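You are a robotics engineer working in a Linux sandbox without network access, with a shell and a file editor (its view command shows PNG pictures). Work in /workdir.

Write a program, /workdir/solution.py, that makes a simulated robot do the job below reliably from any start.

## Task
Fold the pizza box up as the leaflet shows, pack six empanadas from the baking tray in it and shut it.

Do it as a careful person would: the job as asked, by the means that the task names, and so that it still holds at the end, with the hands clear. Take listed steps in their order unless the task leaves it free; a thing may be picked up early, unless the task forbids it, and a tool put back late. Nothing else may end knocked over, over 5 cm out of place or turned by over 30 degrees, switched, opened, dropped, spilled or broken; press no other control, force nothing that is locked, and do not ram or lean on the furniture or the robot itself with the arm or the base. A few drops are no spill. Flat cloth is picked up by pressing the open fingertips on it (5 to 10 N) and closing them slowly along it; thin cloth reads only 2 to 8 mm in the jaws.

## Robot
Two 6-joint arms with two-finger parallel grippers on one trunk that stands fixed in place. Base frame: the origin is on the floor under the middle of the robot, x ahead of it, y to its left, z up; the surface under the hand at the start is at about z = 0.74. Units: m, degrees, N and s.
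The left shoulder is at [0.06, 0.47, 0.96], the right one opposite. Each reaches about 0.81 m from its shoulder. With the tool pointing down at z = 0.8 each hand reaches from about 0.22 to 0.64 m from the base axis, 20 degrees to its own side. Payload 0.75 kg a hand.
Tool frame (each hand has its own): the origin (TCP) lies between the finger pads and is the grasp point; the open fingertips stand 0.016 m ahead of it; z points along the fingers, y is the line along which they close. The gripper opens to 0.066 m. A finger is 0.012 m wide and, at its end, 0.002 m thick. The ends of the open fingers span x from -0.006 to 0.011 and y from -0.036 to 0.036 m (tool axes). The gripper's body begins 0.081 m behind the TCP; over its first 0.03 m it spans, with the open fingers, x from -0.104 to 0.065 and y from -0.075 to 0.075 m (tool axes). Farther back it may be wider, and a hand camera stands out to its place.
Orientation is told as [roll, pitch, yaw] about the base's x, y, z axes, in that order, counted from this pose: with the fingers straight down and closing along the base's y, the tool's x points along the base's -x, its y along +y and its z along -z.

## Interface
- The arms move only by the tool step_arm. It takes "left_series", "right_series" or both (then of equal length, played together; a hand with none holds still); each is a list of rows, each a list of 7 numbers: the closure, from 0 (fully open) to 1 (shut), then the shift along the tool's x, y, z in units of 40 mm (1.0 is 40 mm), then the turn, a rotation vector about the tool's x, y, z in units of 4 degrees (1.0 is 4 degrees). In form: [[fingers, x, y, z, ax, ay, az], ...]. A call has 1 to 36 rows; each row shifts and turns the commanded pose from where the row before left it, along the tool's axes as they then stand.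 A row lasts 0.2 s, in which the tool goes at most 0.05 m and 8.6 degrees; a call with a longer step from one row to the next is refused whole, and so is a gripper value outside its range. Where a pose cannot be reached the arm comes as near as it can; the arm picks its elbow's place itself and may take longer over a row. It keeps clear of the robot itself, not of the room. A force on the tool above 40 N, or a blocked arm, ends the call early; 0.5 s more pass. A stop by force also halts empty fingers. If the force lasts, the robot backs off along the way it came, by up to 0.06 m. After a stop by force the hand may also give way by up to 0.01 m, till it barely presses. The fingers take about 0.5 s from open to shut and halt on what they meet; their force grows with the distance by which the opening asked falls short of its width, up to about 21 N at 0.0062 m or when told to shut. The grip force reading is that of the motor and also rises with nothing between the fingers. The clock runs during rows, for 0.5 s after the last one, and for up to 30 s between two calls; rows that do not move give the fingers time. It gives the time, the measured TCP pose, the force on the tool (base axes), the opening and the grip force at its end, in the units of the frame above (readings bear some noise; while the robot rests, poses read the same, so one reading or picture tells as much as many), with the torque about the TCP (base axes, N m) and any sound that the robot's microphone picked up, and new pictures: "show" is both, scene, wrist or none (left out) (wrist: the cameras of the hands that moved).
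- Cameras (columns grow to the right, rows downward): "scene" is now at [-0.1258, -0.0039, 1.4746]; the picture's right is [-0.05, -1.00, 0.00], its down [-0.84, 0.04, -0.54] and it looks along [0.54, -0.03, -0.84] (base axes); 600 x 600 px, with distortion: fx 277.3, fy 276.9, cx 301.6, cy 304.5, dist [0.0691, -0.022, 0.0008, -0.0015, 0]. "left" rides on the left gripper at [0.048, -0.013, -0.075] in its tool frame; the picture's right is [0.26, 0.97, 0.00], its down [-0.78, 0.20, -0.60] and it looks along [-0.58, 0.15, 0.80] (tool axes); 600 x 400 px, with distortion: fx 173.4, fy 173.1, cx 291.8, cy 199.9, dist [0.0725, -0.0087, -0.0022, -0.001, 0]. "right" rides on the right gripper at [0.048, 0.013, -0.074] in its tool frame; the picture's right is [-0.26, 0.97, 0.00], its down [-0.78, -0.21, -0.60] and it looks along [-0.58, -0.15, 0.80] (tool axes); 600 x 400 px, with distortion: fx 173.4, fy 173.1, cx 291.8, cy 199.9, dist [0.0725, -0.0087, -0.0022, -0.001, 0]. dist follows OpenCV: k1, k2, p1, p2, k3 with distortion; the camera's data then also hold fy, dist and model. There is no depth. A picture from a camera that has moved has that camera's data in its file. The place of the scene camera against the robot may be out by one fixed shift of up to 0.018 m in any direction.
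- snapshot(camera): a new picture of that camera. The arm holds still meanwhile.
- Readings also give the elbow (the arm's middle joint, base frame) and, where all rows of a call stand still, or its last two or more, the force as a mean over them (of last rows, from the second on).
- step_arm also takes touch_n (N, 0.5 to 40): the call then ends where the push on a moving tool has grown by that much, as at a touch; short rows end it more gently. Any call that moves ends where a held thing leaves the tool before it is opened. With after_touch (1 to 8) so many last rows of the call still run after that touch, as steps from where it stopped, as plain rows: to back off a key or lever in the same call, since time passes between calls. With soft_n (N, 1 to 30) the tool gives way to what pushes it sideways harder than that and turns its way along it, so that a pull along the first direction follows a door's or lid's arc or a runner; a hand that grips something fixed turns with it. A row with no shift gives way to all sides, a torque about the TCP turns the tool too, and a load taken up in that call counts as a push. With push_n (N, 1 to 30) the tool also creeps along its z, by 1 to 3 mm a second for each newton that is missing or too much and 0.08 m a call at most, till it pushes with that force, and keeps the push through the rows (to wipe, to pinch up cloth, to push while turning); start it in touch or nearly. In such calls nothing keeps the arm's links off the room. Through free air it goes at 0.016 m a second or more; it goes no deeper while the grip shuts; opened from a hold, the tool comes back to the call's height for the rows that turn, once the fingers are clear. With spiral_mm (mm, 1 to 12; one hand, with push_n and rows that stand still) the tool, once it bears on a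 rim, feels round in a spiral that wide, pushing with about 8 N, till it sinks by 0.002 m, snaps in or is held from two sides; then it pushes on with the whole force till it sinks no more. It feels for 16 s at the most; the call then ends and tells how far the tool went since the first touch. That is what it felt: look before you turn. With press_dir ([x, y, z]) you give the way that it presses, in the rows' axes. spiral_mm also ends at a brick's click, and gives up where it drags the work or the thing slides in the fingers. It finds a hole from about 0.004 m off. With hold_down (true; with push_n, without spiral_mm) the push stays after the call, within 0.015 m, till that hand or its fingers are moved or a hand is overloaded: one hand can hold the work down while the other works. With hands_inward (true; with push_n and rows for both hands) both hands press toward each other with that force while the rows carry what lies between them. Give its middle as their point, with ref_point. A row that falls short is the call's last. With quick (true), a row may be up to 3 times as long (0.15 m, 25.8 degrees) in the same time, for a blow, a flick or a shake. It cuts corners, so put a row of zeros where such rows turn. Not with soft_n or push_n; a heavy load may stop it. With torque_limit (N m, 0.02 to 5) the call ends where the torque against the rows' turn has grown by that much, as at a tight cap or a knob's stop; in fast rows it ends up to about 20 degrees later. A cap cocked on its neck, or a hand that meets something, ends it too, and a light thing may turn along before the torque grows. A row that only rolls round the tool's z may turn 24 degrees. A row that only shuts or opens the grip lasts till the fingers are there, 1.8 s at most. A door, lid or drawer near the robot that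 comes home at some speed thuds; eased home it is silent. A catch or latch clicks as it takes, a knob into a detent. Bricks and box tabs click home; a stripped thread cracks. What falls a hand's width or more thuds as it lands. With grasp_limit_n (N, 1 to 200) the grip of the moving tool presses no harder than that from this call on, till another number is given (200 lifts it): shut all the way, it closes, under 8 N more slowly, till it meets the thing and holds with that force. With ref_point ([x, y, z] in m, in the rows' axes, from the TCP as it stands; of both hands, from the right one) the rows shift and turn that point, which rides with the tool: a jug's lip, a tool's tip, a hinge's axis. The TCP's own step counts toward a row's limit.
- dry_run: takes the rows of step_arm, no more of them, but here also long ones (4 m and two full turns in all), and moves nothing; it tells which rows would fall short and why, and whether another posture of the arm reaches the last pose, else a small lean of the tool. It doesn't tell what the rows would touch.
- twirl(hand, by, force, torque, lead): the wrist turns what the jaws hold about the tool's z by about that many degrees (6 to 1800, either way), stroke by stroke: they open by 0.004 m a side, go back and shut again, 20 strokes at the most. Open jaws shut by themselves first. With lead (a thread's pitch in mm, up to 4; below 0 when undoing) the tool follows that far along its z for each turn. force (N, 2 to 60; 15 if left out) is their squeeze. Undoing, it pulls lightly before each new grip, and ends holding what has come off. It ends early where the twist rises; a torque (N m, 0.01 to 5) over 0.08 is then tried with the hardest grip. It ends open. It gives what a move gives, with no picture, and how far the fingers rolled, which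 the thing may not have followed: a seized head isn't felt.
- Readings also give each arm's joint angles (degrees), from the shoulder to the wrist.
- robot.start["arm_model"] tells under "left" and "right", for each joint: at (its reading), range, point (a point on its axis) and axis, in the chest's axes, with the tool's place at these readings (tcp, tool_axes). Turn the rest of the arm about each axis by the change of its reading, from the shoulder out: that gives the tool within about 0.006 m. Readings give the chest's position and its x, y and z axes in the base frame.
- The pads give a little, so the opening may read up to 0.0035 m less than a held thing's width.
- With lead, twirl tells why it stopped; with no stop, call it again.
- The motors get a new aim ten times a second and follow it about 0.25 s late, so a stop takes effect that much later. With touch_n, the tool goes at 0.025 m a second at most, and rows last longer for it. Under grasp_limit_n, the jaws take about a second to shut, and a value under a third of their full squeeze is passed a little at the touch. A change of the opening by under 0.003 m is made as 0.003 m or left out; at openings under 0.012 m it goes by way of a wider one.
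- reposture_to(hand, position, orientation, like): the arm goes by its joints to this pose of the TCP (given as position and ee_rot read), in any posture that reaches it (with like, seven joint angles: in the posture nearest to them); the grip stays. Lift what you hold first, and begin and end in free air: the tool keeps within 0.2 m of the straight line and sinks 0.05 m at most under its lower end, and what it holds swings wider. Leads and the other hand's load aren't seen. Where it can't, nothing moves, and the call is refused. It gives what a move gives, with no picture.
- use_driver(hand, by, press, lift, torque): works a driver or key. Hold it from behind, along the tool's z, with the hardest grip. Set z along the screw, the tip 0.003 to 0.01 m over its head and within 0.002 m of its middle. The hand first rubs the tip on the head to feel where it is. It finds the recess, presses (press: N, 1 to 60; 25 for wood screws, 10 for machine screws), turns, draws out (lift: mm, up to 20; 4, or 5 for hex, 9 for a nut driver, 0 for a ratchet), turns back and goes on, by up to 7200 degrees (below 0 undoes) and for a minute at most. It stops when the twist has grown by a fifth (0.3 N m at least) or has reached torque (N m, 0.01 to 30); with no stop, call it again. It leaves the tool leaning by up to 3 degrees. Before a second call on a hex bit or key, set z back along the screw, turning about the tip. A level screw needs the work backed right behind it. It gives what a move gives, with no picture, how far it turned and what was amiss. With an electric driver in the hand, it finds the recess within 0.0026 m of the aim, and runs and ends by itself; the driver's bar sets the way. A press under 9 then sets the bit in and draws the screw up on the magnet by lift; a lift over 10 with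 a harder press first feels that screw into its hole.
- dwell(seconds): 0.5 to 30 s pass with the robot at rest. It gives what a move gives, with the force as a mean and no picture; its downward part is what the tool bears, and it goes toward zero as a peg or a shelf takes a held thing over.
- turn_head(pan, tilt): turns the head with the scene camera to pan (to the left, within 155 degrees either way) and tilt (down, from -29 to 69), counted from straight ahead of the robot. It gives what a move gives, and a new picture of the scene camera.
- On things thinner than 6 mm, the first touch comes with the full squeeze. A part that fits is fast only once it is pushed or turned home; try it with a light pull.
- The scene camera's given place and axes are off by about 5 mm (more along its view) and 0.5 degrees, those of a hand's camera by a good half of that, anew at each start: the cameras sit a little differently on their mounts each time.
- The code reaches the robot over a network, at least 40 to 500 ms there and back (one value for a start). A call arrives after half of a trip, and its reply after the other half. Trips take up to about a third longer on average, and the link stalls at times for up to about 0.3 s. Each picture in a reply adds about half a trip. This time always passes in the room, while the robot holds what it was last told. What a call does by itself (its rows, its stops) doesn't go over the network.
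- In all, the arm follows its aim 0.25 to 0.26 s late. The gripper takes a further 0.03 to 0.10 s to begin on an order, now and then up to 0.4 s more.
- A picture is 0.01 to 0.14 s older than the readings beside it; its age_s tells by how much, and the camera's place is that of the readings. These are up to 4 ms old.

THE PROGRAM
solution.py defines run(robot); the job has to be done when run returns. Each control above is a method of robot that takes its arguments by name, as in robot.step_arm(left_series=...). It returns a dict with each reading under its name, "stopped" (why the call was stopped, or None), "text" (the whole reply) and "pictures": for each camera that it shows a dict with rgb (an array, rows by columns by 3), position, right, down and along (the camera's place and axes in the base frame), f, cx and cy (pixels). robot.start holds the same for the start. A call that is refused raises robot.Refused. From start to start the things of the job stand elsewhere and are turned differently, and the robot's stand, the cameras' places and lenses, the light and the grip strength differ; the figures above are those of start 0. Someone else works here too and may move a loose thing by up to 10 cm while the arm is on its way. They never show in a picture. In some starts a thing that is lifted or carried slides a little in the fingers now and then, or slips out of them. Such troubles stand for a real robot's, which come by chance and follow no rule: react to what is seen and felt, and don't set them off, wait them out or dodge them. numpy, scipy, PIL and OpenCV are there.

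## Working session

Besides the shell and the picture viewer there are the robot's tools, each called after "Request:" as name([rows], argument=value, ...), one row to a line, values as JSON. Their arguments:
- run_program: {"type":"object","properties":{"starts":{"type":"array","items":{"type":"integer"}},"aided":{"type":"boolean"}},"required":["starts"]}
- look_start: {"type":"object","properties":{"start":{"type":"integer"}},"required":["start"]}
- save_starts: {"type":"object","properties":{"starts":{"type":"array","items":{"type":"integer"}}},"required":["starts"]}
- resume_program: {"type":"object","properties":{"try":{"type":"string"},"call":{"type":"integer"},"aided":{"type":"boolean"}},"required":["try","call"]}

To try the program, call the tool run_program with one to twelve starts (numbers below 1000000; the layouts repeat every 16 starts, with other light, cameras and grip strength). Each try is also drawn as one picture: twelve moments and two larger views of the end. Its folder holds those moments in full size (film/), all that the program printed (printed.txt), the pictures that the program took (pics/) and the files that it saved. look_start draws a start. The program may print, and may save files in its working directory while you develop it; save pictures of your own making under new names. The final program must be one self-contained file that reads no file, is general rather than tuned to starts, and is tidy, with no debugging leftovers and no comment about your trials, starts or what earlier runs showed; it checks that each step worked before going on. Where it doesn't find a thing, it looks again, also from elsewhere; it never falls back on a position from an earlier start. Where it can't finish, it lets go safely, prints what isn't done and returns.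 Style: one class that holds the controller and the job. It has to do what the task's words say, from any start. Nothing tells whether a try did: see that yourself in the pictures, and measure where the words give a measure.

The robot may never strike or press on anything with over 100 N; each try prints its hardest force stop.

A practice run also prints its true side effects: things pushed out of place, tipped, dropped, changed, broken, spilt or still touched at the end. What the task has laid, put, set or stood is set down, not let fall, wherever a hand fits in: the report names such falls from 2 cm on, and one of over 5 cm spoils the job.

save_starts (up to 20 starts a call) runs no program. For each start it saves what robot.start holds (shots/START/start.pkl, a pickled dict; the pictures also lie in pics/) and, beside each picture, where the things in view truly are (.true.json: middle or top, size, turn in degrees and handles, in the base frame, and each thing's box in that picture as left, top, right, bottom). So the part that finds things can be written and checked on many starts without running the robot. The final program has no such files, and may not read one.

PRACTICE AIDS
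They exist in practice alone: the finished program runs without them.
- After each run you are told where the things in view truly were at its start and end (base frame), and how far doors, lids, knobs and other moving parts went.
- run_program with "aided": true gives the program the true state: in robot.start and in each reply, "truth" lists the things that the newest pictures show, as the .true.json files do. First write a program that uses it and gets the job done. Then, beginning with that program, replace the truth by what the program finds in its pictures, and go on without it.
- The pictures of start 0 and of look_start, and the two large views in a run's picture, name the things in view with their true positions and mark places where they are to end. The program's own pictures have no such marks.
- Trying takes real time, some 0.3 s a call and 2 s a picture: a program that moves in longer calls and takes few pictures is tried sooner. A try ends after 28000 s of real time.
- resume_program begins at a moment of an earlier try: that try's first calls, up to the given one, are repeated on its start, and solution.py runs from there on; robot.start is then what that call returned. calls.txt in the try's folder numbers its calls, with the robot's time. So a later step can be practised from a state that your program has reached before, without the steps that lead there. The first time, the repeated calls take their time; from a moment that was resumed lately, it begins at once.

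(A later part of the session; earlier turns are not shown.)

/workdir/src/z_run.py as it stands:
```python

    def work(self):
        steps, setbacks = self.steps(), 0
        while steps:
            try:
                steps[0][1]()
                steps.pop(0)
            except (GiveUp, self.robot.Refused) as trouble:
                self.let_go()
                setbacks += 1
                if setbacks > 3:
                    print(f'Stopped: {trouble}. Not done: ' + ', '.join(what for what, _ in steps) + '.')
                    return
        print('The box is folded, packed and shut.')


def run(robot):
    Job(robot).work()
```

```bash
cd /workdir; cat dev/dbg.py; cat mk.sh; cat dev/t.py; for s in 52 54 59; do echo "#### $s"; awk '/^== 2/,0' runs/080_start$s/log.txt | cut -c1-420 | head -70; done
```

```text
import pickle, json
TRUTH={'front':'front wall','top':'wall top','inner':'inner wall','back':'back wall','lid':'lid','flap':'lid flap'}
for _s,_n in ((1,'left '),(-1,'right ')):
    for _a,_b in (('side','side'),('front ear','front ear'),('back ear','back ear'),('wing','lid wing')): TRUTH[_a,_s]=_n+_b
SHORT={k:(k if isinstance(k,str) else ''.join(w[0] for w in k[0].split())+'+-'[k[1]<0]) for k in TRUTH}
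_match=match; LAST={}
def match(*a,**k):
    r=_match(*a,**k); LAST['share']=r[2]; LAST['n']=LAST.get('n',0)+1; return r
class Dev(Job):
    def __init__(s,robot,state=None):
        Job.__init__(s,robot); s.seen={}; s.looks=[]; s.count={}; s.buf=[]; s.gauge=np.zeros(2); s.states={}; s.logf=open('log.txt','w'); s.calls=0
        if state:
            for k,v in state.items(): setattr(s,k,np.array(v) if isinstance(v,list) else v)
            for h in SIDE: s.resync(h)
            for h in SIDE: s.reposture(h,s.pose(h)[0]+Z*0.003,s.pose(h)[1])
    def log(s,*a): print(*a,file=s.logf,flush=True)
    def note(s,t): s.buf.append(t)
    def mark(s,name):
        s.states[name]=dict(time=s.now['time'],x=s.x.tolist(),gauge=s.gauge.tolist(),**{k:np.array(getattr(s,k)).tolist() for k in ('food',) if hasattr(s,k)}); json.dump(s.states,open('states.json','w')); s.log('== %s t=%.1f'%(name,s.now['time']))
    def play(s,plans,**k):
        ok=Job.play(s,plans,**k)
        ex=[l for l in s.now['text'].split('\n') if not l.startswith(('time','left_','right_','chest','head','stops so far','left joints','right joints'))]
        if ex: s.note('>>%s'%[e[:300] if 'reach' in e else 'slip' if 'left the tool' in e else 'FORCE' if 'passed its' in e else e[:70] for e in ex])
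        return ok
    def view(s,name):
        v=Job.view(s,name); s.count[name]=s.count.get(name,0)+1
        for x in s.now.get('truth',[]): s.seen[x['name']]=dict(x,t=s.now['time'])
        s.vs=getattr(s,'vs',[])[-3:]+[dict(name=name,pose=s.read(name) if name in SIDE else None,pic={k:(cv2.imencode('.png',a)[1] if k=='rgb' else a) for k,a in s.now['pictures'][name].items()},truth=s.now.get('truth'))]
        return v
    def ang(s,n): return s.seen.get('pizza box '+TRUTH[n],{'now':0})['now']
    def survey(s):
        Job.survey(s)
        if 'pizza box' in s.seen: s.gauge=s.x[:2]-s.seen['pizza box']['centre'][:2]
        s.log('survey',(s.gauge*1000).round(1),*[np.degrees(s.x[OFFSET[h]]).round(1) for h in SIDE],*[(s.x[MOUNT[h]][:3]*1000).round(1) for h in MOUNT],round(s.x[3]*1000,1))
    def look(s,*hands,guesses=()):
        x0=s.x.copy(); LAST['n']=0; ok=Job.look(s,*hands,guesses=guesses); moved={n for g in guesses for n in g}; b=s.seen.get('pizza box')
        with open('looks.pkl','ab') as f: pickle.dump(dict(time=s.now['time'],x0=x0,x=s.x.copy(),guesses=guesses,views=s.vs[-1-len(hands):],seen=dict(s.seen),gauge=s.gauge),f)
        s.looks.append(0)
        if s.buf: s.log('   ',' '.join(s.buf)); s.buf=[]
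        an=' '.join('%s=%.0f'%(SHORT[n],s.angle(n))+('[%.0f]'%s.ang(n) if b else '') for n in ANGLE if n in (moved or {}) or b and abs(s.angle(n)-s.ang(n))>4)
        s.log('L%d t%.0f %s%.2f%s (%.0f %.0f %.1f)'%(len(s.looks)-1,s.now['time'],''.join(h[0] for h in hands),LAST['share'],'*'*(LAST['n']-1),*s.x[:2]*1000,np.degrees(s.x[2])),'e(%.0f %.0f %.0f)'%(*(s.x[:2]-s.gauge-b['centre'][:2])*1000,(np.degrees(s.x[2])-b['yaw'])%360-180) if b else '',an)
        return ok
    def trail(s,h,a,w,P,n,side):
        T=s.point(h,tip(side,s.width(h))); s.note('%d:%.0f/%.0f/%.0f,%.0f'%(a,(s.width(h)-w)*1000,s.now[h+'_grip_force'],s.force(h)[2],np.linalg.norm(s.force(h))))
    def probe(s,h,*names):
        if not PROBE: return
        r=s.robot.snapshot(camera=h); T={x['name']:x for x in r.get('truth',[])}; b=T.get('pizza box')
        s.note('[%s %s]'%(' '.join('%.0f'%T['pizza box '+TRUTH[n]]['now'] if 'pizza box '+TRUTH[n] in T else '?' for n in names),b and '%.0f,%.0f'%tuple((b['centre'][:2]+s.gauge-s.x[:2])*1000)))
    def spotted(s,p,u):
        E=[t for t in s.now.get('truth',[]) if t['name']=='empanada']
        if E:
            e=min(E,key=lambda e:np.linalg.norm(e['centre'][:2]-p[:2])); d=(p[:2]-e['centre'][:2])*1000
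            s.note('emp(%.0f %.0f) d(%.0f %.0f %.0f)'%(*p[:2]*1000,*d,(np.degrees(np.arctan2(u[1],u[0]))-e['yaw']+90)%180-90))
    def show(s,tag,h,side=0):
        t=tip(side,s.width(h)); f=lambda v:'(%s)'%' '.join('%.0f'%x for x in v); c,B=s.box()
        s.log('   ',tag,h[0],'tip',f((s.point(h,t)-c)@B*1000),'err',f((s.point(h,t)-s.aim[h][0]-s.aim[h][1]@t)*1000),'F',f(s.force(h)),'w%.1f/%.0f g%.0f'%(s.width(h)*1000,s.jaws[h]*1000,s.now[h+'_grip_force']),*s.buf); s.buf=[]
    def steps_from(s,a,b=99):
        try:
            for i,(what,step) in list(enumerate(s.steps()))[a:b+1]:
                for k in range(2):
                    try: step(); break
                    except (GiveUp,s.robot.Refused) as e:
                        import traceback
                        s.log('GIVEUP',what,e,*[f.name for f in traceback.extract_tb(e.__traceback__)][1:]); s.let_go()
                else: return
                s.log('   ',*s.buf); s.buf=[]; s.mark(str(i))
        except Exception as e:
            import traceback; s.log('ERROR',traceback.format_exc()[-900:])
        finally: s.log('   ',*s.buf)
STATE=None; PROBE=True
#!/bin/bash
# usage: mk.sh [test file [run mark]]
cd /workdir; cat src/[a-y]_*.py > solution.py
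if [ -z "$1" ]; then sed -i -E '/^ *self\.(show|note|trail|probe|spotted)\(/d' solution.py; cat src/z_run.py >> solution.py; else cat dev/dbg.py >> solution.py
if [ -n "$2" ]; then python3 - "$2" "$3" <<'P'
import json,sys,re,glob,pickle
d=glob.glob('/workdir/runs/%s'%sys.argv[1])[0]; m=sys.argv[2]
if m[0]=='L':
    f=open(d+'/looks.pkl','rb')
    for _ in range(int(m[1:])+1): L=pickle.load(f)
    st=dict(x=L['x'].tolist(),gauge=L['gauge'].tolist()); t=L.get('time',0)
else: st=json.load(open(d+'/states.json'))[m]; t=st.pop('time')
open('/workdir/solution.py','a').write('STATE=%r\n'%st)
print(d,t,[l[:60] for l in open(d+'/calls.txt') if l.split()[1:2]==['%.1f'%t]])
P
fi; cat $1 >> solution.py; fi
python3 -c "import ast;ast.parse(open('/workdir/solution.py').read())"
def run(robot):
    Dev(robot,STATE).steps_from(0)
#### 52
== 2 t=745.8
L32 t757 r0.69 (385 -125 -1.3) e(0 -1 1) top=7[3] s+=95[90] be+=-9[-39]
    hold r tip (-19 -31 5) err (0 -0 -0) F (-5 -2 14) w0.0/0 g17
L33 t768 l0.74 (386 -123 -1.4) e(1 -1 1) s+=95[90] be+=-9[-39]
    under l tip (-14 211 2) err (6 8 -0) F (-5 8 6) w65.9/66 g0
    [74 -1,1]
L34 t783 l0.65 (385 -124 -1.4) e(0 -1 1) front=37[35] inner=6[12] s+=94[90] be+=-9[-39]
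   
== 3 t=782.7
    36,61:w-0/F7/z-4 26,57:w1/F6/z-5 >>['slip'] 20,54:w-2/F0/z-6 20,51:w-2/F9/z-3 30,49:w-1/F5/z3 42,47:w-1/F4/z6 48,41:w-2/F4/z7 [75 21 89 88 90 94 -0,0]
L35 t814 r0.53 (386 -124 -1.5) e(0 1 0) top=66[75] inner=14[21] s+=93[89] fe-=87[94] be+=-9[-39]
    clamp r tip (-107 -84 17) err (2 1 -1) F (2 2 8) w2.0/0 g23
    36,61:w1/F-5/z12 [51 14 89 89 ? 89 1,-4] 36,61:w0/F5/z11 26,57:w-2/F7/z8 20,54:w-2/F9/z8 20,51:w-2/F15/z11 30,49:w-2/F12/z15 42,47:w-1/F12/z19 48,41:w-0/F11/z20 [63 17 89 89 ? 90 1,-4]
L36 t841 r0.64 (386 -126 -2.2) e(-1 1 1) top=68[63] be+=-9[-38]
    clamp r tip (108 -86 16) err (-1 -1 -2) F (7 3 11) w2.0/0 g23
    36,61:w-1/F-5/z11 [50 15 90 ? 90 89 1,-2] 36,61:w-2/F4/z10 26,57:w-1/F7/z9 20,54:w-2/F10/z8 20,51:w-2/F15/z10 30,49:w-2/F12/z15 42,47:w-2/F12/z19 48,41:w-0/F11/z20 [62 18 90 ? 90 96 1,-2]
L37 t867 r0.51 (388 -128 -2.6) e(0 1 -1) top=67[62] fe-=88[96] be+=-9[-38]
    clamp r tip (-107 -85 16) err (1 0 -2) F (-4 -4 10) w2.0/0 g23
    36,61:w-1/F-5/z11 [49 14 ? 90 90 90 -0,-2] 36,61:w-1/F5/z11 26,57:w-1/F7/z8 20,54:w0/F8/z9 20,51:w-0/F15/z11 30,49:w-1/F12/z16 42,47:w-1/F12/z19 48,41:w-2/F13/z19 [64 17 ? 90 90 90 -0,-2]
L38 t893 r0.66 (387 -130 -2.7) e(-1 1 0) top=68[64] be+=-9[-38]
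    clamp r tip (108 -86 16) err (-1 -1 -2) F (7 6 7) w2.0/0 g22
    36,61:w-1/F-5/z11 [50 14 89 ? 90 90 1,-2] 36,61:w-2/F5/z10 26,57:w-1/F8/z9 20,54:w-1/F8/z8 20,51:w-2/F14/z11 30,49:w-2/F13/z15 42,47:w-1/F13/z19 48,41:w-2/F11/z19 [63 18 90 ? 96 96 1,-2]
L39 t920 r0.57 (388 -132 -2.8) e(-0 1 0) fe+=88[96] fe-=87[96] be+=-9[-38]
    clamp r tip (-107 -86 17) err (1 -1 -1) F (2 1 10) w2.1/0 g24
    36,61:w-1/F-5/z11 [50 14 90 89 ? 90 -1,-2]
L40 t939 l0.69 (387 -132 -2.8) e(-0 2 0) front=56[52] top=21[45] inner=35[14] be+=-9[-38]
    dragged r tip (-62 -295 5) err (-0 0 1) F (7 -2 1) w60.3/60 g0 >>['FORCE']
L41 t956 r0.69 (380 -119 -4.0) e(-3 0 1) top=21[45] inner=35[14] be+=-9[-38]
L42 t961 r0.59 (383 -118 -4.2) e(-1 0 1) front=56[52] top=21[45] inner=36[13] be+=-9[-38]
    hold r tip (-17 -31 5) err (0 0 -0) F (-7 -4 15) w0.0/0 g17
L43 t972 l0.64 (383 -112 -4.1) e(-2 6 1) front=55[51] top=22[45] inner=37[13] be+=-9[-38]
    36,61:w-2/F15/z13 26,57:w1/F16/z13 20,54:w-3/F16/z11 20,51:w-3/F23/z14 30,49:w-3/F21/z18 42,47:w-2/F22/z22 48,41:w-1/F20/z23 [80 11 89 88 95 102 3,-6]
L44 t1000 r0.43* (389 -121 -5.8) e(4 -3 -1) top=67[82] fe+=88[96] fe-=87[102] be+=-9[-38]
    clamp r tip (-108 -87 16) err (0 -2 -2) F (0 -3 10) w2.1/0 g23
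    36,61:w-1/F5/z14 [74 12 89 89 ? 92 -1,-1] 36,61:w-2/F12/z14 26,57:w-0/F12/z11 20,54:w-3/F15/z9 20,51:w-3/F21/z11 30,49:w-2/F20/z16 42,47:w-2/F19/z19 48,41:w-0/F18/z20 [97 14 90 90 ? 90 -1,-1]
L45 t1027 r0.51 (388 -120 -6.1) e(-1 2 -0) top=66[97] be+=-9[-38]
    clamp r tip (106 -86 16) err (-3 -1 -2) F (7 6 7) w2.0/0 g23
    36,61:w0/F3/z14 [80 14 90 88 90 ? -0,-3] 36,61:w-0/F12/z14 26,57:w0/F13/z11 20,54:w0/F13/z10 20,51:w-0/F20/z13 30,49:w-2/F19/z16 42,47:w-2/F19/z19 48,41:w-1/F17/z20 [97 14 90 90 91 ? -0,-3]
L46 t1054 r0.43* (390 -122 -7.8) e(2 1 -1) top=66[97] fe-=87[91] be+=-9[-38]
    clamp r tip (-107 -85 18) err (1 0 -0) F (4 3 1) w2.0/0 g23
    36,61:w-0/F2/z14 [78 14 90 89 ? 90 -2,-2] 36,61:w-1/F11/z13 26,57:w-2/F12/z9 20,54:w-0/F13/z10 20,51:w-1/F21/z12 30,49:w-3/F18/z15 42,47:w-1/F20/z19 48,41:w-1/F17/z20 [97 14 90 90 ? 91 -2,-3]
L47 t1081 r0.51 (388 -123 -7.6) e(-0 2 0) top=66[97] fe-=86[91] be+=-8[-38]
    clamp r tip (107 -85 16) err (-1 0 -2) F (-3 -1 9) w2.0/0 g23
    36,61:w0/F2/z15 [77 14 90 86 89 ? 0,-2] 36,61:w-1/F12/z15 26,57:w-2/F14/z11 20,54:w-0/F15/z11 20,51:w-0/F21/z13 30,49:w-2/F17/z17 42,47:w-2/F16/z20 48,41:w-2/F16/z21 [94 12 90 91 89 ? 0,-2]
L48 t1108 r0.53 (389 -120 -7.7) e(1 4 0) top=66[94] fe-=86[95] be+=-8[-38]
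    clamp r tip (-108 -85 17) err (0 0 -1) F (0 1 10) w2.0/0 g23
    36,61:w-2/F2/z14 [78 12 90 90 ? 89 -2,-5]
L49 t1127 l0.69 (386 -121 -8.2) e(-1 5 -0) front=58[52] top=26[57] inner=41[13] be+=-8[-38]
    hold l tip (0 48 4) err (0 -1 -0) F (-7 10 21) w0.0/0 g16
    dragged r tip (-43 -319 4) err (-0 0 0) F (3 -0 4) w60.1/60 g0 >>['FORCE']
    dragged l tip (-2 49 9) err (-0 -0 0) F (-9 10 6) w0.0/0 g17
L50 t1160 r0.60 (384 -125 -7.7) e(-4 1 0) front=57[52] top=26[57] inner=41[13] be+=-8[-38]
    hold l tip (5 50 4) err (-0 -1 -1) F (-11 13 21) w0.0/0 g17
    dragged r tip (-29 -320 4) err (-0 0 0) F (5 -0 1) w60.1/60 g0 >>['FORCE']
    dragged l tip (2 57 8) err (-0 -0 -0) F (-8 8 5) w0.0/0 g18
L51 t1184 r0.60 (387 -122 -6.4) e(-3 0 1) front=58[52] top=26[57] inner=41[13] be+=-8[-38]
    hold l tip (4 52 4) err (0 -1 -1) F (-9 11 20) w0.0/0 g18
    dragged r tip (-32 -317 4) err (-0 -0 0) F (1 -1 2) w60.1/60 g0 >>['FORCE']
    dragged l tip (-1 62 7) err (0 -0 0) F (-7 7 4) w0.0/0 g17
L52 t1208 r0.59 (387 -119 -4.8) e(-2 1 0) front=57[52] top=26[57] inner=41[13] be+=-8[-38]
L53 t1213 r0.57 (389 -120 -5.1) e(-1 -0 -0) front=56[34] top=25[57] inner=40[13] be+=-8[-38]
    hold r tip (-17 -29 5) err (0 1 -0) F (-11 -6 20) w0.0/0 g18
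L54 t1224 l0.50* (392 -100 -5.2) e(1 17 -0) front=54[34] top=18[57] inner=33[13] be+=-8[-38]
    squeezed l tip (-21 95 16) err (-2 -13 12) F (9 -18 -0) w4.2/2 g3 36,61:w0/F11/z-2 26,57:w3/F4/z-9 20,54:w1/F5/z-10 20,51:w1/F8/z-11 30,49:w-0/F6/z-5 42,47:w-0/F5/z-2 48,41:w-1/F6/z-2 [113 20 90 85 88 89 2,-19] 46,31:w-1/F5/z-0 42,23:w-1/F6/z-2 36,17:w-2/F5/z-5 31,11:w0/F9/z-4 29,3:w-1/F16/z1 [154 26 90 85 112 110 2,-18]
L55 t1278 l0.52 (389 -116 -5.6) e(-4 2 0) front=35[14] top=51[91] inner=42[13] s+=92[88] be+=-7[-38]
    hold l tip (2 50 4) err (1 -1 -1) F (-10 13 21) w0.0/0 g17
    dragged r tip (-44 -319 4) err (0 -0 -0) F (3 0 5) w59.4/60 g0 >>['FORCE']
    dragged l tip (-1 50 7) err (-0 0 -0) F (-8 10 5) w0.0/0 g17
L56 t1310 r0.60 (390 -118 -5.1) e(-3 0 1) front=34[14] top=51[91] inner=42[13] s+=93[88] be+=-7[-38]
    hold l tip (1 49 4) err (0 -0 -1) F (-7 10 19) w0.0/0 g18
#### 54
== 2 t=707.6
L34 t718 r0.69 (382 -118 1.0) e(0 -0 -0) fe+=87[92]
    hold r tip (-21 -30 3) err (0 0 -0) F (2 1 16) w0.0/0 g26
L35 t728 l0.69 (383 -115 0.9) e(1 1 -0) fe+=87[92]
    under l tip (-16 207 2) err (4 4 0) F (-5 9 7) w65.9/66 g0
    [76 -1,-1]
L36 t742 l0.60 (381 -116 1.3) e(-2 0 0) front=38[35] top=7[12]
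   
== 3 t=742.2
    squeezed l tip (-22 104 7) err (-2 -3 3) F (12 -20 -9) w21.9/2 g30 36,61:w-1/F8/z1 26,57:w1/F8/z-0 20,54:w2/F9/z0 20,51:w1/F18/z3 30,49:w-1/F11/z3 42,47:w-0/F8/z3 48,41:w-1/F7/z4 [56 46 85 85 99 99 2,-0] 46,31:w-0/F10/z7 >>['slip'] 42,23:w-1/F-0/z2 >>['slip'] 36,17:w-2/F6/z5 >>['slip'] 31,11:w-2/F4/z-1 >>['slip'] 29,3:w-1/F7/z-1 [57 94 87 87 89 89 -1,-2]
    >>['FORCE'] >>['slip']
L37 t800 l0.48* (394 -99 -0.1) e(15 0 -3) front=56[88] top=56[41] inner=62[108] s-=84[88] fe-=82[89]
    dragged r tip (-63 -333 4) err (-1 1 0) F (6 4 -2) w59.5/60 g0
L38 t817 r0.66 (370 -102 -0.4) e(-1 0 -0) front=53[88] top=56[41] inner=61[108] fe-=82[89]
L39 t822 r0.64 (372 -100 -0.7) e(0 3 -1) top=53[34] inner=59[73]
    hold r tip (-17 -30 3) err (0 0 -1) F (-6 -6 17) w0.0/0 g24
L40 t832 l0.62 (370 -101 -0.4) e(-1 2 -0) front=50[52] top=52[34] inner=59[73]
    36,61:w-2/F8/z17 26,57:w-1/F8/z14 20,54:w-2/F8/z12 20,51:w-2/F15/z14 30,49:w-2/F10/z17 42,47:w-1/F11/z21 48,41:w-1/F11/z21 [38 84 90 90 ? 88 1,-2]
L41 t856 r0.39* (374 -101 -0.9) e(3 1 -1) front=90[55] top=65[38] inner=13[84] s+=85[90] s-=83[90] fe-=82[88]
    clamp r tip (-108 -87 16) err (0 -2 -2) F (4 2 8) w1.8/0 g33
    36,61:w-1/F-3/z15 [37 81 ? 90 90 88 -2,-1] 36,61:w-1/F4/z13 26,57:w-2/F5/z9 20,54:w1/F7/z10 20,51:w0/F14/z13 30,49:w-1/F12/z17 42,47:w-0/F15/z20 48,41:w-2/F13/z21 [38 85 ? 90 98 97 -2,-1]
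L42 t881 r0.48* (371 -104 -0.3) e(-2 -2 -0) front=92[52] top=66[38] inner=14[85] fe+=88[102] fe-=82[100]
    clamp r tip (107 -85 16) err (-1 0 -2) F (-1 -1 8) w1.9/0 g33
    36,61:w-0/F-4/z15 [38 81 90 ? 92 90 2,2] 36,61:w-1/F4/z14 26,57:w-2/F6/z10 20,54:w-3/F6/z9 20,51:w-1/F14/z12 30,49:w-2/F14/z17 42,47:w-1/F13/z21 48,41:w-2/F13/z21 [38 85 90 ? 102 98 2,2]
L43 t906 r0.55 (372 -102 -0.5) e(-1 1 -0) front=89[51] top=65[38] inner=13[85] fe+=88[110] fe-=83[105]
    clamp r tip (-108 -85 17) err (0 0 -1) F (3 4 11) w1.8/0 g33
    36,61:w-1/F-4/z15 [37 81 85 90 ? 87 -0,-2] 36,61:w-2/F4/z14 26,57:w1/F6/z11 20,54:w-0/F6/z10 20,51:w-0/F14/z13 30,49:w-1/F14/z16 42,47:w-1/F14/z20 48,41:w-2/F12/z21 [38 86 ? 90 101 98 -0,-2]
L44 t931 r0.49* (371 -107 -1.2) e(-1 -3 -0) front=91[48] top=66[38] inner=14[86] fe+=89[105] fe-=83[103]
    clamp r tip (108 -85 16) err (-1 -0 -2) F (-1 0 9) w1.8/0 g33
    36,61:w-0/F-4/z15 [38 83 90 ? 93 97 2,3] 36,61:w-1/F3/z14 26,57:w-2/F6/z10 20,54:w-3/F6/z9 20,51:w-1/F14/z13 30,49:w-1/F15/z17 42,47:w-1/F14/z21 48,41:w-2/F12/z21 [38 86 90 ? 106 107 2,3]
L45 t956 r0.42* (372 -113 -0.4) e(-1 -8 -0) front=92[48] top=66[38] inner=14[86] fe+=89[112] fe-=83[111]
    clamp r tip (-108 -85 18) err (1 0 -0) F (-2 -2 2) w1.8/0 g33
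    36,61:w-1/F-4/z16 [38 83 86 90 ? 87 -0,6]
L46 t973 l0.75 (371 -103 -1.0) e(0 3 -1) front=48[50] top=51[35] inner=57[73] s+=90[85] s-=89[83] fe+=89[112]
L47 t985 r0.62 (370 -104 -0.8) e(-0 2 -1) top=52[35] inner=58[73] s+=90[85] s-=89[83] fe+=89[112]
    hold r tip (-19 -29 3) err (1 0 -0) F (-9 -10 21) w0.0/0 g25
L48 t995 l0.53 (371 -102 -0.8) e(-1 2 0) front=49[50] top=51[35] inner=58[73] s+=90[85] s-=87[83] fe+=89[112]
    36,61:w-2/F8/z15 26,57:w-3/F6/z12 20,54:w0/F7/z13 20,51:w0/F16/z15 30,49:w-1/F10/z17 42,47:w-1/F12/z20 48,41:w-2/F12/z21 [38 85 90 90 ? 91 1,-1]
L49 t1018 r0.53* (373 -103 -0.8) e(0 0 0) front=89[52] top=65[38] inner=13[85] fe+=89[98] fe-=83[95]
    clamp r tip (-107 -87 16) err (1 -2 -2) F (1 -2 5) w1.8/0 g33
    36,61:w-2/F-4/z17 [37 79 ? 90 92 87 -0,-1] 36,61:w-2/F5/z15 26,57:w-1/F5/z10 20,54:w-2/F5/z9 20,51:w-2/F14/z12 30,49:w-1/F12/z17 42,47:w-1/F13/z20 48,41:w-2/F13/z21 [38 86 ? 90 100 95 -0,-1]
L50 t1043 r0.51* (373 -105 -1.2) e(0 -0 -0) front=89[50] top=65[38] inner=13[85] fe+=89[105] fe-=83[101]
    clamp r tip (107 -86 15) err (-2 -1 -3) F (2 -1 10) w1.8/0 g33
    36,61:w-1/F-4/z16 [37 81 89 ? 92 92 -0,0] 36,61:w-2/F3/z14 26,57:w-2/F6/z10 20,54:w-2/F5/z9 20,51:w-2/F14/z12 30,49:w-1/F12/z16 42,47:w-1/F12/z20 48,41:w-2/F11/z20 [38 86 90 ? 102 99 -0,0]
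L51 t1069 r0.52 (372 -107 -1.0) e(-0 -2 0) front=91[48] top=66[38] inner=14[86] fe+=89[109] fe-=83[105]
    clamp r tip (-108 -86 17) err (0 -1 -1) F (2 4 13) w1.8/0 g33
    36,61:w-1/F-3/z16 [38 81 85 90 ? 87 -1,1] 36,61:w-2/F3/z14 26,57:w-2/F4/z10 20,54:w0/F6/z11 20,51:w0/F12/z14 30,49:w-2/F12/z17 42,47:w-0/F12/z21 48,41:w-2/F11/z21 [38 86 ? 90 101 97 -1,1]
L52 t1094 r0.50* (372 -108 -1.7) e(0 -3 -1) front=91[48] top=66[38] inner=14[86] fe+=89[107] fe-=83[103]
    clamp r tip (108 -85 17) err (-1 -0 -1) F (-4 -2 9) w1.9/0 g33
    36,61:w-1/F-4/z16 [38 82 90 ? 92 92 1,2] 36,61:w-1/F6/z15 26,57:w-2/F5/z10 20,54:w-1/F6/z10 20,51:w-1/F14/z13 30,49:w-1/F12/z17 42,47:w-0/F13/z21 48,41:w-2/F12/z21 [38 86 90 ? 107 104 1,2]
L53 t1119 r0.43* (372 -108 -1.1) e(-0 -2 -0) front=91[48] top=66[38] inner=14[86] fe+=89[113] fe-=83[110]
    clamp r tip (-109 -86 16) err (-0 -1 -2) F (1 -0 5) w1.8/0 g33
    36,61:w-1/F-3/z17 [38 81 85 90 ? 87 -1,1]
L54 t1136 l0.66 (370 -106 -1.8) e(-0 2 -1) front=45[48] top=57[35] inner=47[73] s+=89[85] s-=89[83] fe+=89[113]
L55 t1148 r0.64 (370 -105 -1.6) e(-0 3 -1) top=57[35] inner=47[73] s+=89[85] fe+=89[113]
    hold r tip (-20 -30 3) err (0 1 -0) F (-1 -3 19) w0.0/0 g26
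L56 t1158 l0.61 (369 -103 -1.5) e(-2 4 -1) front=48[48] top=55[35] inner=45[73] s+=90[85] fe+=89[113]
    36,61:w-2/F6/z16 26,57:w-2/F5/z12 20,54:w-0/F8/z12 20,51:w-0/F14/z15 30,49:w-1/F9/z17 42,47:w-1/F11/z20 48,41:w-2/F11/z20 [38 85 90 90 ? 90 2,-4]
L57 t1180 r0.35* (372 -108 -2.0) e(0 -2 -1) front=91[49] top=66[38] inner=14[85] fe+=89[113] fe-=84[95]
    clamp r tip (-109 -86 17) err (-0 -1 -1) F (4 5 6) w1.8/0 g34
    36,61:w-1/F-4/z17 [37 80 85 90 ? 87 -1,1] 36,61:w-2/F4/z15 26,57:w-3/F3/z10 20,54:w0/F5/z11 20,51:w0/F14/z13 30,49:w-1/F13/z17 42,47:w-1/F13/z20 48,41:w-2/F11/z21 [38 86 ? 90 106 104 -2,1]
L58 t1206 r0.52 (370 -111 -2.7) e(0 -3 -1) front=92[48] top=66[38] inner=14[86] fe+=89[109] fe-=84[106]
    clamp r tip (109 -85 16) err (0 0 -2) F (3 2 10) w1.8/0 g33
    36,61:w-1/F-4/z16 [37 81 90 ? 92 92 2,2] 36,61:w-1/F3/z15 26,57:w-2/F5/z10 20,54:w0/F6/z10 20,51:w0/F12/z13 30,49:w-1/F11/z17 42,47:w-1/F13/z20 48,41:w-2/F11/z21 [38 86 90 ? 104 101 2,2]
L59 t1229 r0.41* (371 -122 -1.9) e(-1 -12 0) front=92[47] top=67[38] inner=15[86] fe+=89[110] fe-=84[107]
    clamp r tip (-107 -86 17) err (1 -1 -1) F (3 4 11) w1.8/0 g33
    36,61:w-1/F-4/z17 [36 79 85 90 ? 88 -0,11] 36,61:w-1/F3/z15 26,57:w-2/F2/z6 20,54:w-1/F2/z4 20,51:w-2/F9/z5 30,49:w-1/F4/z8 42,47:w-1/F2/z10 48,41:w-3/F1/z10 [37 82 ? 90 92 86 -0,12]
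L60 t1254 r0.45* (370 -111 -2.3) e(-0 -1 -0) front=91[41] top=66[36] inner=14[78] s-=89[83]
    clamp r tip (107 -86 16) err (-1 -1 -2) F (9 5 5) w1.8/0 g33
    36,61:w-2/F-3/z18 [31 67 90 ? 92 84 1,1] 36,61:w-2/F3/z16 26,57:w-2/F2/z7 20,54:w-2/F3/z4 20,51:w-2/F4/z-2 30,49:w-1/F3/z5 42,47:w-1/F2/z8 48,41:w-2/F3/z9 [34 73 90 ? 92 84 1,1]
#### 59
== 2 t=603.9
L26 t614 r0.69 (368 -109 2.4) e(0 -1 0) top=7[2] inner=7[12] be+=-8[-4]
    hold r tip (-19 -31 3) err (1 1 -0) F (-1 -0 20) w0.0/0 g23
L27 t624 l0.65 (368 -106 2.4) e(-1 -0 0) top=7[2] inner=6[12] be+=-8[-4]
    under l tip (-17 218 1) err (-0 -0 -0) F (3 -4 -2) w65.8/66 g0 >>['FORCE']
    [74 2,0]
L28 t638 l0.57 (368 -129 2.8) e(-0 -0 1) front=35[34] top=8[4] inner=8[14]
   
== 3 t=638.1
    squeezed l tip (-19 105 14) err (1 -3 9) F (3 -5 3) w2.2/2 g33 36,61:w-1/F2/z-10 26,57:w-1/F-1/z-17 20,54:w0/F-2/z-20 20,51:w0/F3/z-19 30,49:w-0/F3/z-12 42,47:w-1/F3/z-9 48,41:w-2/F3/z-8 [4 14 84 86 88 87 1,-38] 46,31:w-2/F3/z-7 42,23:w-0/F4/z-7 36,17:w-1/F2/z-9 31,11:w-1/F8/z-3 29,3:w-1/F16/z1 [9 22 84 86 88 87 -1,-33] >>['slip'] >>['slip'] >>['slip'] >>['slip'] >>['slip']
L29 t702 l0.61 (362 -135 2.4) e(-2 2 0) front=52[47] top=10[4] inner=5[14]
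    dragged r tip (-23 -284 4) err (-3 2 -1) F (3 -1 3) w60.0/60 g0
L30 t718 r0.72 (364 -138 2.5) e(-1 -0 0) top=9[4] inner=5[14]
    dragged r tip (-22 -225 7) err (-0 -2 1) F (-6 -3 2) w60.0/60 g0
L31 t727 r0.76 (364 -137 2.4) e(-1 0 0) top=9[4] inner=5[14]
    dragged r tip (-22 -226 8) err (1 -2 1) F (-6 -4 2) w60.0/60 g0
L32 t734 r0.75 (364 -138 2.4) e(-1 0 0) top=9[4] inner=5[14]
    dragged r tip (-23 -226 7) err (0 -2 1) F (-5 -4 4) w60.0/60 g0
L33 t741 r0.72 (364 -137 2.4) e(-1 0 0) top=9[4] inner=5[14]
    dragged r tip (-23 -225 7) err (1 -1 1) F (-6 -3 3) w60.0/60 g0
L34 t747 r0.75 (364 -137 2.5) e(-1 0 0) top=10[4] inner=5[14]
    dragged r tip (-22 -224 7) err (1 -1 1) F (-5 -4 3) w60.0/60 g0
L35 t754 r0.72 (364 -137 2.5) e(-1 0 0) top=10[4] inner=5[14]
GIVEUP lock the inner wall the box does not slide into place lock_front steady_front bring
    squeezed l tip (-19 103 18) err (1 -4 13) F (-2 4 2) w2.2/2 g9 36,61:w-1/F3/z-8 26,57:w-1/F0/z-16 20,54:w-1/F-1/z-18 20,51:w-1/F3/z-19 30,49:w-0/F3/z-10 42,47:w-1/F3/z-7 48,41:w-2/F2/z-6 [4 14 84 86 88 87 3,-40] 46,31:w-2/F3/z-5 42,23:w-1/F3/z-6 36,17:w-2/F2/z-4 31,11:w-1/F9/z2 29,3:w-1/F19/z8 [15 29 84 86 88 87 3,-48] >>['slip'] >>['slip'] >>['slip'] >>['slip'] >>['slip']
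L36 t817 l0.60* (363 -165 2.7) e(-1 0 1) front=51[48] top=10[4] inner=4[14]
    dragged r tip (-20 -258 4) err (1 2 -0) F (-6 -3 2) w60.0/60 g0
L37 t834 r0.75 (376 -128 2.4) e(-2 0 0) top=9[4] inner=4[14]
L38 t839 r0.72 (378 -130 2.4) e(-1 -2 0) top=9[4] inner=4[14]
    hold r tip (-19 -31 3) err (0 0 -0) F (-3 -0 14) w0.0/0 g25
L39 t850 l0.67 (376 -127 2.4) e(-3 1 0) front=49[46] top=9[4] inner=5[14]
    squeezed l tip (-16 109 14) err (4 1 9) F (5 -8 3) w4.4/2 g4 36,61:w-1/F3/z-10 26,57:w-0/F-0/z-16 20,54:w-2/F-1/z-20 20,51:w-2/F3/z-20 30,49:w-1/F2/z-15 42,47:w-1/F3/z-10 48,41:w-2/F1/z-9 [2 12 ? 85 88 88 3,-1] 46,31:w-1/F2/z-6 42,23:w0/F4/z-6 36,17:w-1/F5/z-6 31,11:w-1/F12/z0 29,3:w-0/F25/z8 [0 7 ? 85 88 89 3,-2]
L40 t901 l0.61 (375 -130 2.0) e(-2 3 1) front=54[48] top=10[3] inner=5[14]
L41 t913 r0.66 (378 -133 2.2) e(0 -0 1) top=8[3] inner=5[14]
    hold r tip (-20 -30 3) err (0 0 -0) F (-2 1 18) w0.0/0 g26
L42 t924 l0.64 (376 -130 2.3) e(-2 1 1) front=50[48] top=8[3] inner=3[14]
    squeezed l tip (-24 100 1) err (-3 -7 -3) F (12 -22 -9) w21.9/2 g30 36,61:w-1/F8/z-0 26,57:w1/F7/z-1 20,54:w2/F10/z-1 20,51:w2/F15/z2 30,49:w-1/F10/z-0 42,47:w-1/F7/z0 48,41:w-2/F7/z2 [53 50 84 84 98 98 2,-1] 46,31:w-2/F5/z1 42,23:w-3/F7/z1 36,17:w-2/F6/z-0 31,11:w-2/F3/z-8 29,3:w-0/F16/z-3 [53 98 86 86 89 89 2,-1]
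    >>['FORCE']
L43 t974 l0.49* (374 -111 3.2) e(1 6 0) front=52[88] top=20[39] inner=35[110] s+=83[87]
    >>['slip']
L44 t988 r0.53 (369 -108 1.3) e(-1 -1 0) top=20[39] inner=35[73]
    hold r tip (-20 -29 3) err (1 -1 -2) F (2 -1 8) w0.0/0 g23
L45 t999 l0.63 (368 -105 1.2) e(-2 2 0) front=50[52] top=56[30] inner=47[73]
    36,61:w-2/F6/z13 26,57:w-2/F5/z10 20,54:w0/F6/z11 20,51:w0/F15/z14 30,49:w-1/F10/z15 42,47:w-1/F12/z19 48,41:w0/F10/z20 [35 88 90 90 90 90 2,-2]
L46 t1024 r0.42* (371 -113 1.0) e(0 -6 -0) front=92[51] top=67[35] inner=15[88]
    clamp r tip (-108 -85 17) err (0 -0 -1) F (2 1 8) w1.9/0 g33
    36,61:w1/F-4/z15 [34 83 ? 90 93 88 -1,5] 36,61:w-0/F6/z15 26,57:w-1/F6/z9 20,54:w-1/F7/z9 20,51:w-1/F15/z11 30,49:w-1/F12/z15 42,47:w-1/F12/z19 48,41:w-2/F12/z20 [35 88 ? 90 104 103 -1,5]
L47 t1050 r0.58 (368 -107 0.7) e(-1 0 1) front=89[54] top=64[35] inner=13[88] fe+=89[106] fe-=87[106]
    clamp r tip (108 -84 16) err (-1 1 -2) F (1 -1 6) w1.9/0 g33
    36,61:w1/F-4/z16 [34 83 90 ? 88 87 0,-0] 36,61:w0/F4/z14 26,57:w-2/F4/z8 20,54:w-2/F5/z7 20,51:w-2/F15/z10 30,49:w-1/F14/z15 42,47:w-1/F13/z18 48,41:w-2/F12/z19 [35 90 90 ? 102 102 0,-0]
L48 t1077 r0.50* (371 -115 -0.1) e(2 -7 -0) front=92[46] top=66[35] inner=14[89] fe+=89[109] fe-=87[108]
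    clamp r tip (-108 -85 18) err (0 -0 -0) F (-3 -5 7) w1.9/0 g33
    36,61:w-1/F-4/z14 [34 85 85 90 ? 88 -2,5] 36,61:w-2/F4/z14 26,57:w-1/F6/z9 20,54:w-0/F7/z9 20,51:w-0/F14/z12 30,49:w-1/F13/z16 42,47:w-1/F12/z20 48,41:w-2/F11/z20 [35 89 ? 90 106 102 -2,5]
L49 t1103 r0.46* (371 -113 -0.0) e(2 -3 1) front=92[50] top=66[35] inner=14[89] fe+=90[113] fe-=87[109]
    clamp r tip (106 -83 15) err (-2 2 -3) F (5 2 10) w1.9/0 g33
    36,61:w-1/F-4/z15 [34 84 89 ? 88 88 -1,3] 36,61:w-2/F4/z14 26,57:w1/F5/z11 20,54:w-0/F6/z9 20,51:w-0/F14/z12 30,49:w-1/F13/z16 42,47:w-1/F12/z19 48,41:w-2/F12/z20 [35 89 90 ? 99 99 -1,3]
L50 t1128 r0.50* (370 -116 -0.4) e(1 -7 1) front=92[47] top=66[35] inner=14[89] fe+=89[105] fe-=87[104]
    clamp r tip (-108 -86 17) err (0 -1 -1) F (4 5 10) w1.9/0 g33
    36,61:w-1/F-3/z15 [34 85 ? 90 95 88 -2,6]
L51 t1146 l0.73 (368 -108 -0.5) e(-1 2 1) front=48[50] top=54[31] inner=49[73] s+=89[84]
GIVEUP lock the inner wall the front wall does not lock lock_front
   
```

```bash
cd /workdir; for r in runs/080_start5[13567] runs/080_start61 runs/078_start4[24] runs/078_start34; do echo "#### $r"; awk '/^== 2/,/^== 4/' $r/log.txt | cut -c1-460 | head -16; done
```

```text
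#### runs/080_start51
== 2 t=537.7
L26 t548 r0.68 (363 -120 3.6) e(-0 -1 -0) top=5[10] inner=5[-1] s+=94[90] be+=-10[-40]
    hold r tip (-19 -30 3) err (0 0 -0) F (-9 -10 23) w0.0/0 g21
L27 t558 l0.67 (364 -117 3.6) e(0 1 -0) top=5[10] inner=5[-1] s+=94[90] be+=-10[-40]
    under l tip (-17 207 0) err (2 4 -0) F (-5 9 6) w65.9/66 g0
    [74 -0,-1]
L28 t572 l0.62 (364 -119 3.8) e(1 -1 -0) front=35[34] top=5[12] s+=94[90] be+=-10[-40]
   
== 3 t=572.0
    squeezed l tip (-18 106 9) err (2 -1 4) F (9 -18 -9) w8.6/2 g20 36,61:w-1/F6/z-3 26,57:w1/F7/z-4 20,54:w1/F7/z-4 20,51:w1/F14/z-2 30,49:w-1/F6/z-6 42,47:w-0/F5/z-5 48,41:w-1/F5/z-4 [95 9 90 90 90 91 0,1] 46,31:w-0/F9/z-1 42,23:w-0/F10/z-0 >>['slip'] 36,17:w-0/F-0/z-3 31,11:w-1/F5/z-0 >>['slip'] 29,3:w-1/F5/z-3 [97 57 90 90 90 90 0,1]
    down l tip (-18 108 2) err (-0 2 -1) F (5 -10 7) w8.3/2 g20
L29 t639 l0.66 (367 -120 2.9) e(-0 1 -0) front=90[90] top=79[78] inner=99[101] s+=94[90] s-=85[89] be+=-10[-40]
    seat l tip (1 106 50) err (0 0 0) F (6 -8 2) w50.0/50 g0 >>['heard: click, click'] >>['FORCE']
    [90 90 0,-1]
L30 t653 l0.65 (368 -121 3.0) e(0 0 -0) front=89[89] top=82[90] inner=99[90] fe-=85[90] be+=-10[-40]
   
#### runs/080_start53
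== 2 t=810.1
L31 t821 r0.67 (369 -120 1.3) e(1 -0 0) top=7[3] inner=7[12] s+=95[90] be+=-9[-41]
    hold r tip (-21 -31 3) err (1 1 0) F (4 4 11) w0.0/0 g25
L32 t832 l0.67 (368 -119 1.1) e(-0 0 0) top=7[3] inner=7[12] s+=95[90] be+=-9[-41]
    under l tip (-12 211 1) err (8 8 -0) F (-6 13 11) w66.0/66 g0
    [74 0,-0]
L33 t848 l0.60 (368 -119 1.2) e(-1 0 0) front=35[35] top=9[4] inner=9[14] s+=95[90] be+=-9[-41]
   
== 3 t=848.4
    squeezed l tip (-22 106 2) err (-2 -2 -2) F (7 -15 -5) w8.4/2 g24 36,61:w-1/F7/z-1 26,57:w1/F5/z-2 20,54:w1/F7/z-2 20,51:w1/F14/z1 30,49:w-1/F8/z-3 42,47:w-0/F5/z-3 48,41:w-1/F6/z-1 [68 39 ? 86 93 95 -0,-1] 46,31:w-1/F5/z-2 42,23:w-2/F7/z-2 36,17:w-2/F9/z-2 31,11:w-1/F3/z-9 29,3:w0/F16/z-2 [97 56 ? 90 90 91 -0,-1]
    down l tip (-21 106 2) err (0 0 -1) F (3 -4 15) w8.4/2 g24
L34 t918 l0.68 (364 -123 0.8) e(-0 2 -0) front=92[90] top=79[77] inner=99[102] s+=95[90] s-=85[89] be+=-9[-41]
    seat l tip (-0 105 52) err (0 -1 0) F (-10 15 34) w49.2/50 g0 >>['heard: click, click']
    [88 91 0,-2]
L35 t933 l0.71 (363 -120 1.2) e(0 1 0) front=89[89] top=82[88] inner=99[91] s+=94[90] be+=-9[-41]
   
#### runs/080_start55
== 2 t=580.2
L24 t591 r0.71 (369 -105 2.0) e(-0 1 -0) 
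    hold r tip (-21 -28 4) err (0 0 -0) F (-3 -6 18) w0.0/0 g24
L25 t603 l0.68 (368 -104 1.9) e(-2 -0 -0) 
    under l tip (-14 209 1) err (6 7 0) F (-5 12 10) w66.0/66 g0
    [75 2,0]
L26 t620 l0.57 (369 -104 2.1) e(-1 -0 0) front=37[35]
   
== 3 t=620.1
    squeezed l tip (-22 107 2) err (-2 -1 -2) F (6 -12 -0) w8.1/2 g33 36,61:w-1/F7/z-4 26,57:w0/F5/z-4 20,54:w1/F6/z-2 20,51:w1/F14/z0 30,49:w-1/F10/z1 42,47:w-1/F9/z1 48,41:w-2/F8/z2 [65 38 86 86 ? 98 1,0] 46,31:w-2/F6/z-1 42,23:w-2/F5/z-2 36,17:w-1/F3/z-7 31,11:w-2/F8/z-10 29,3:w-0/F20/z-2 [97 56 90 90 ? 90 1,0]
    down l tip (-22 107 2) err (-0 -0 -1) F (-3 5 12) w8.1/2 g33
L27 t693 l0.61 (369 -105 1.6) e(-1 0 -0) front=90[90] top=79[79] inner=99[100] s+=84[89] fe-=84[90]
    seat l tip (-1 106 52) err (0 0 0) F (3 -5 2) w49.9/50 g0 >>['heard: click, click'] >>['FORCE']
    [90 89 1,-1]
L28 t710 l0.64 (370 -105 1.7) e(-0 1 -0) front=89[89] top=81[90] inner=99[89] s+=84[89] fe-=84[90]
   
#### runs/080_start56
== 2 t=524.7
L24 t535 r0.72 (378 -116 1.8) e(1 0 1) top=7[3] inner=7[11] s+=95[90] be+=-9[-39] be-=-6[-0]
    hold r tip (-21 -30 4) err (1 1 -0) F (6 4 11) w0.0/0 g21
L25 t545 l0.66 (379 -115 1.7) e(0 -1 1) inner=7[11] s+=95[90] be+=-9[-39] be-=-6[-0]
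    under l tip (-13 211 1) err (6 8 0) F (-5 8 4) w65.9/66 g0
    [74 -0,-0]
L26 t559 l0.59 (378 -115 1.7) e(-0 1 1) front=36[34] inner=7[13] s+=94[90] be+=-9[-39] be-=-6[-0]
   
== 3 t=559.0
    squeezed l tip (-18 106 9) err (2 -1 5) F (11 -19 -8) w8.4/2 g26 36,61:w-1/F9/z1 26,57:w1/F8/z-1 20,54:w2/F8/z-1 20,51:w1/F14/z2 30,49:w-1/F8/z-2 42,47:w-1/F6/z-3 48,41:w-2/F6/z-1 [64 42 ? 86 95 96 0,-1] 46,31:w-2/F5/z-1 42,23:w-1/F5/z-1 36,17:w-2/F5/z-6 >>['slip'] 31,11:w-1/F-2/z-7 >>['slip'] 29,3:w-1/F5/z-3 [96 58 ? 90 90 90 2,0]
    down l tip (-19 108 2) err (-1 2 -2) F (-5 6 8) w8.4/2 g26
L27 t625 l0.61 (383 -121 0.9) e(-1 -0 -0) front=89[90] top=80[78] inner=100[101] s+=94[90] s-=79[89] fe-=84[90] be+=-9[-39] be-=-6[-0]
    seat l tip (-0 107 51) err (-0 -0 -0) F (2 -2 2) w50.0/50 g0 >>['heard: click, click'] >>['FORCE']
    [90 89 1,0]
L28 t639 l0.62 (383 -120 0.9) e(0 1 -0) front=89[89] top=82[90] inner=99[89] s-=80[89] fe-=84[90] be+=-9[-39] be-=-6[-0]
   
#### runs/080_start57
== 2 t=548.5
L24 t559 r0.73 (368 -114 2.6) e(-0 -0 1) top=6[10] inner=6[-1] s+=95[90] be+=-9[-36]
    hold r tip (-19 -27 5) err (1 1 0) F (-10 -12 23) w0.0/0 g17
L25 t570 l0.62 (369 -111 2.6) e(-1 0 1) top=6[10] inner=6[-1] s+=95[90] be+=-9[-36]
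    under l tip (-19 204 1) err (1 2 0) F (-5 9 5) w65.5/66 g0
    [78 1,1]
L26 t585 l0.66 (371 -111 2.7) e(1 -1 1) front=37[36] top=6[13] inner=6[1] s+=95[90] be+=-9[-36]
   
== 3 t=585.0
    squeezed l tip (-17 107 7) err (3 -1 3) F (11 -17 -9) w8.6/2 g14 36,61:w-0/F8/z-3 26,57:w1/F7/z-4 20,54:w2/F7/z-4 20,51:w2/F15/z-2 30,49:w-0/F7/z-4 42,47:w-1/F6/z-5 48,41:w-2/F4/z-4 [95 12 90 90 92 94 0,2] 46,31:w-0/F9/z-0 42,23:w1/F11/z1 >>['slip'] 36,17:w-0/F-2/z-5 31,11:w-1/F-0/z-2 29,3:w-1/F10/z-2 [98 56 90 90 91 91 0,2]
    down l tip (-18 108 2) err (-1 1 -1) F (2 -7 8) w8.6/2 g14
L27 t652 l0.65 (374 -114 1.8) e(-0 1 -0) front=90[90] top=79[79] inner=99[100] s+=95[90] s-=85[90] be+=-9[-36]
    seat l tip (0 106 51) err (0 0 0) F (2 -3 1) w50.2/50 g0 >>['heard: click, click'] >>['FORCE']
    [90 90 0,-1]
L28 t667 l0.70 (375 -114 1.9) e(-0 1 -0) front=89[89] top=81[90] inner=99[90] s+=95[90] be+=-9[-36]
   
#### runs/080_start61
== 2 t=591.2
L26 t602 r0.70 (382 -108 0.0) e(-0 -1 0) top=5[11] inner=6[-1]
    hold r tip (-21 -29 4) err (0 0 -0) F (-0 -3 18) w0.0/0 g21
L27 t612 l0.69 (382 -107 0.0) e(-0 0 0) top=5[11] inner=6[-1]
    under l tip (-12 213 1) err (8 10 0) F (-8 14 13) w65.7/66 g0
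    [77 0,-0]
L28 t627 l0.67 (382 -106 0.0) e(-0 1 0) front=39[36] top=5[13] inner=6[1]
   
== 3 t=627.0
    squeezed l tip (-17 105 13) err (3 -3 8) F (11 -13 -0) w8.4/2 g20 36,61:w-1/F6/z-3 26,57:w1/F6/z-4 20,54:w1/F7/z-5 20,51:w1/F16/z-2 30,49:w-1/F10/z-2 42,47:w-1/F8/z-2 48,41:w-2/F8/z-1 [88 16 90 90 97 96 0,-1] 46,31:w1/F7/z-0 42,23:w-1/F9/z0 >>['slip'] 36,17:w0/F-0/z-3 31,11:w-1/F5/z-0 29,3:w-0/F11/z-2 [97 56 91 91 90 90 0,-1] >>['slip']
    down l tip (-16 103 11) err (1 -2 7) F (1 1 15) w8.4/2 g21 >>['heard: click, click']
L29 t697 l0.55 (385 -118 -0.5) e(-1 1 1) front=90[90] top=75[80] inner=94[99] s-=85[90]
   
== 4 t=696.7
#### runs/078_start42
== 2 t=706.1
L28 t717 r0.72 (375 -114 -0.1) e(-0 -1 -0) top=5[10] inner=6[-1] be+=0[-12]
    hold r tip (-20 -29 4) err (0 0 -0) F (1 -2 18) w0.0/0 g22
L29 t730 l0.74 (375 -111 -0.2) e(0 1 -0) top=5[10] inner=6[-1] be+=0[-12]
    under l tip (-14 214 1) err (6 11 0) F (-4 8 4) w65.9/66 g0
    [75 -0,-1]
L30 t748 l0.66 (375 -111 -0.1) e(1 1 -0) front=39[36] top=5[12] inner=6[1] be+=0[-12]
   
== 3 t=748.0
    squeezed l tip (-18 107 9) err (2 -1 4) F (11 -17 -9) w8.3/2 g27 36,61:w-0/F9 26,57:w1/F8 20,54:w1/F9 20,51:w1/F16 [68 11 -1,-1] 30,49:w-1/F12 42,47:w-2/F9 48,41:w-1/F8 [78 20 -1,-1] 46,31:w-1/F6 42,23:w0/F6 >>['slip'] 36,17:w1/F1 31,11:w-2/F6 29,3:w-2/F6 [97 60 -1,-0]
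    down l tip (-19 109 3) err (-1 2 -0) F (-2 2 7) w8.3/2 g27 [71 110 1,-0]
L31 t828 l0.65 (376 -109 -0.1) e(-0 3 -0) front=92[90] top=77[77] inner=97[102] s-=81[89] be+=0[-12]
    seat l tip (1 108 52) err (-0 0 -1) F (-0 1 35) w49.3/50 g0 >>['heard: click, click']
    [88 91 0,-3]
== 4 t=845.7
#### runs/078_start44
== 2 t=603.9
L26 t614 r0.68 (364 -114 -0.5) e(-1 -2 1) top=7[2] inner=7[12] be+=-0[-10] be-=0[-7]
    hold r tip (-20 -30 2) err (0 -0 -0) F (-7 -7 20) w0.0/0 g21
L27 t627 l0.63 (364 -113 -0.4) e(-1 -1 1) inner=7[12] be+=-0[-10] be-=0[-7]
    under l tip (-14 215 0) err (6 12 0) F (-8 15 15) w65.9/66 g0
    [74 1,2]
L28 t644 l0.58 (365 -112 -0.5) e(-0 -1 1) front=38[36] inner=7[14] be+=-0[-10] be-=0[-7]
   
== 3 t=644.0
    squeezed l tip (-19 104 12) err (1 -3 7) F (8 -15 -6) w8.4/2 g20 36,61:w-1/F7 26,57:w1/F6 20,54:w2/F9 20,51:w2/F15 [62 42 1,1] 30,49:w-2/F8 42,47:w-1/F7 48,41:w-3/F5 [67 43 1,1] 46,31:w0/F5 42,23:w-2/F7 36,17:w-1/F3 >>['slip'] 31,11:w-1/F0 >>['slip'] 29,3:w-1/F8 [90 65 3,1] >>['slip'] >>['slip']
    down l tip (-18 103 10) err (1 -1 7) F (2 -5 15) w8.4/2 g20 [71 110 6,-2]
L29 t722 l0.61 (372 -118 -1.1) e(-0 1 1) front=91[90] top=79[75] inner=99[104] s+=84[88] s-=84[88] be+=-0[-10] be-=0[-7]
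    seat l tip (-1 108 52) err (-0 -0 0) F (-3 6 21) w50.0/50 g0 >>['heard: click, click']
    [81 98 0,-1]
== 4 t=738.1
#### runs/078_start34
== 2 t=606.5
L32 t616 r0.68 (365 -110 1.7) e(-2 -3 -0) top=5[10] inner=5[-1] be+=0[-7]
    hold r tip (-18 -28 3) err (1 0 -1) F (-10 -12 25) w0.0/0 g19
L33 t626 l0.64 (367 -107 1.5) e(-0 -1 -1) top=5[10] inner=5[-1] be+=0[-7]
    under l tip (-15 208 0) err (5 5 -0) F (-6 13 9) w65.8/66 g0
    [75 1,2]
L34 t640 l0.63 (367 -105 1.8) e(-2 -0 -0) front=37[34] top=5[12] be+=0[-7]
   
== 3 t=639.7
    squeezed l tip (-5 94 67) err (4 -4 15) F (9 -14 1) w2.0/2 g0 36,61:w-0/F9 26,57:w1/F7 20,54:w2/F9 20,51:w2/F16 [66 10 2,1] 30,49:w-3/F20 42,47:w-2/F18 48,41:w-4/F22 [68 13 2,0] >>['FORCE'] 46,31:w2/F2 42,23:w-3/F21 36,17:w0/F26 31,11:w5/F37 >>['FORCE'] 29,3:w9/F4 [65 27 4,-2]
    down l tip (-7 86 16) err (-2 -9 12) F (6 -13 17) w0.8/2 g0 [58 21 4,-3] >>['FORCE']
L35 t699 l0.55 (366 -77 -2.0) e(-2 0 -0) front=89[54] top=80[57] inner=100[28] be+=0[-7]
    seat l tip (1 100 53) err (-0 -2 -2) F (-7 8 34) w49.9/50 g1
    [80 42 1,1]
== 4 t=711.4
```

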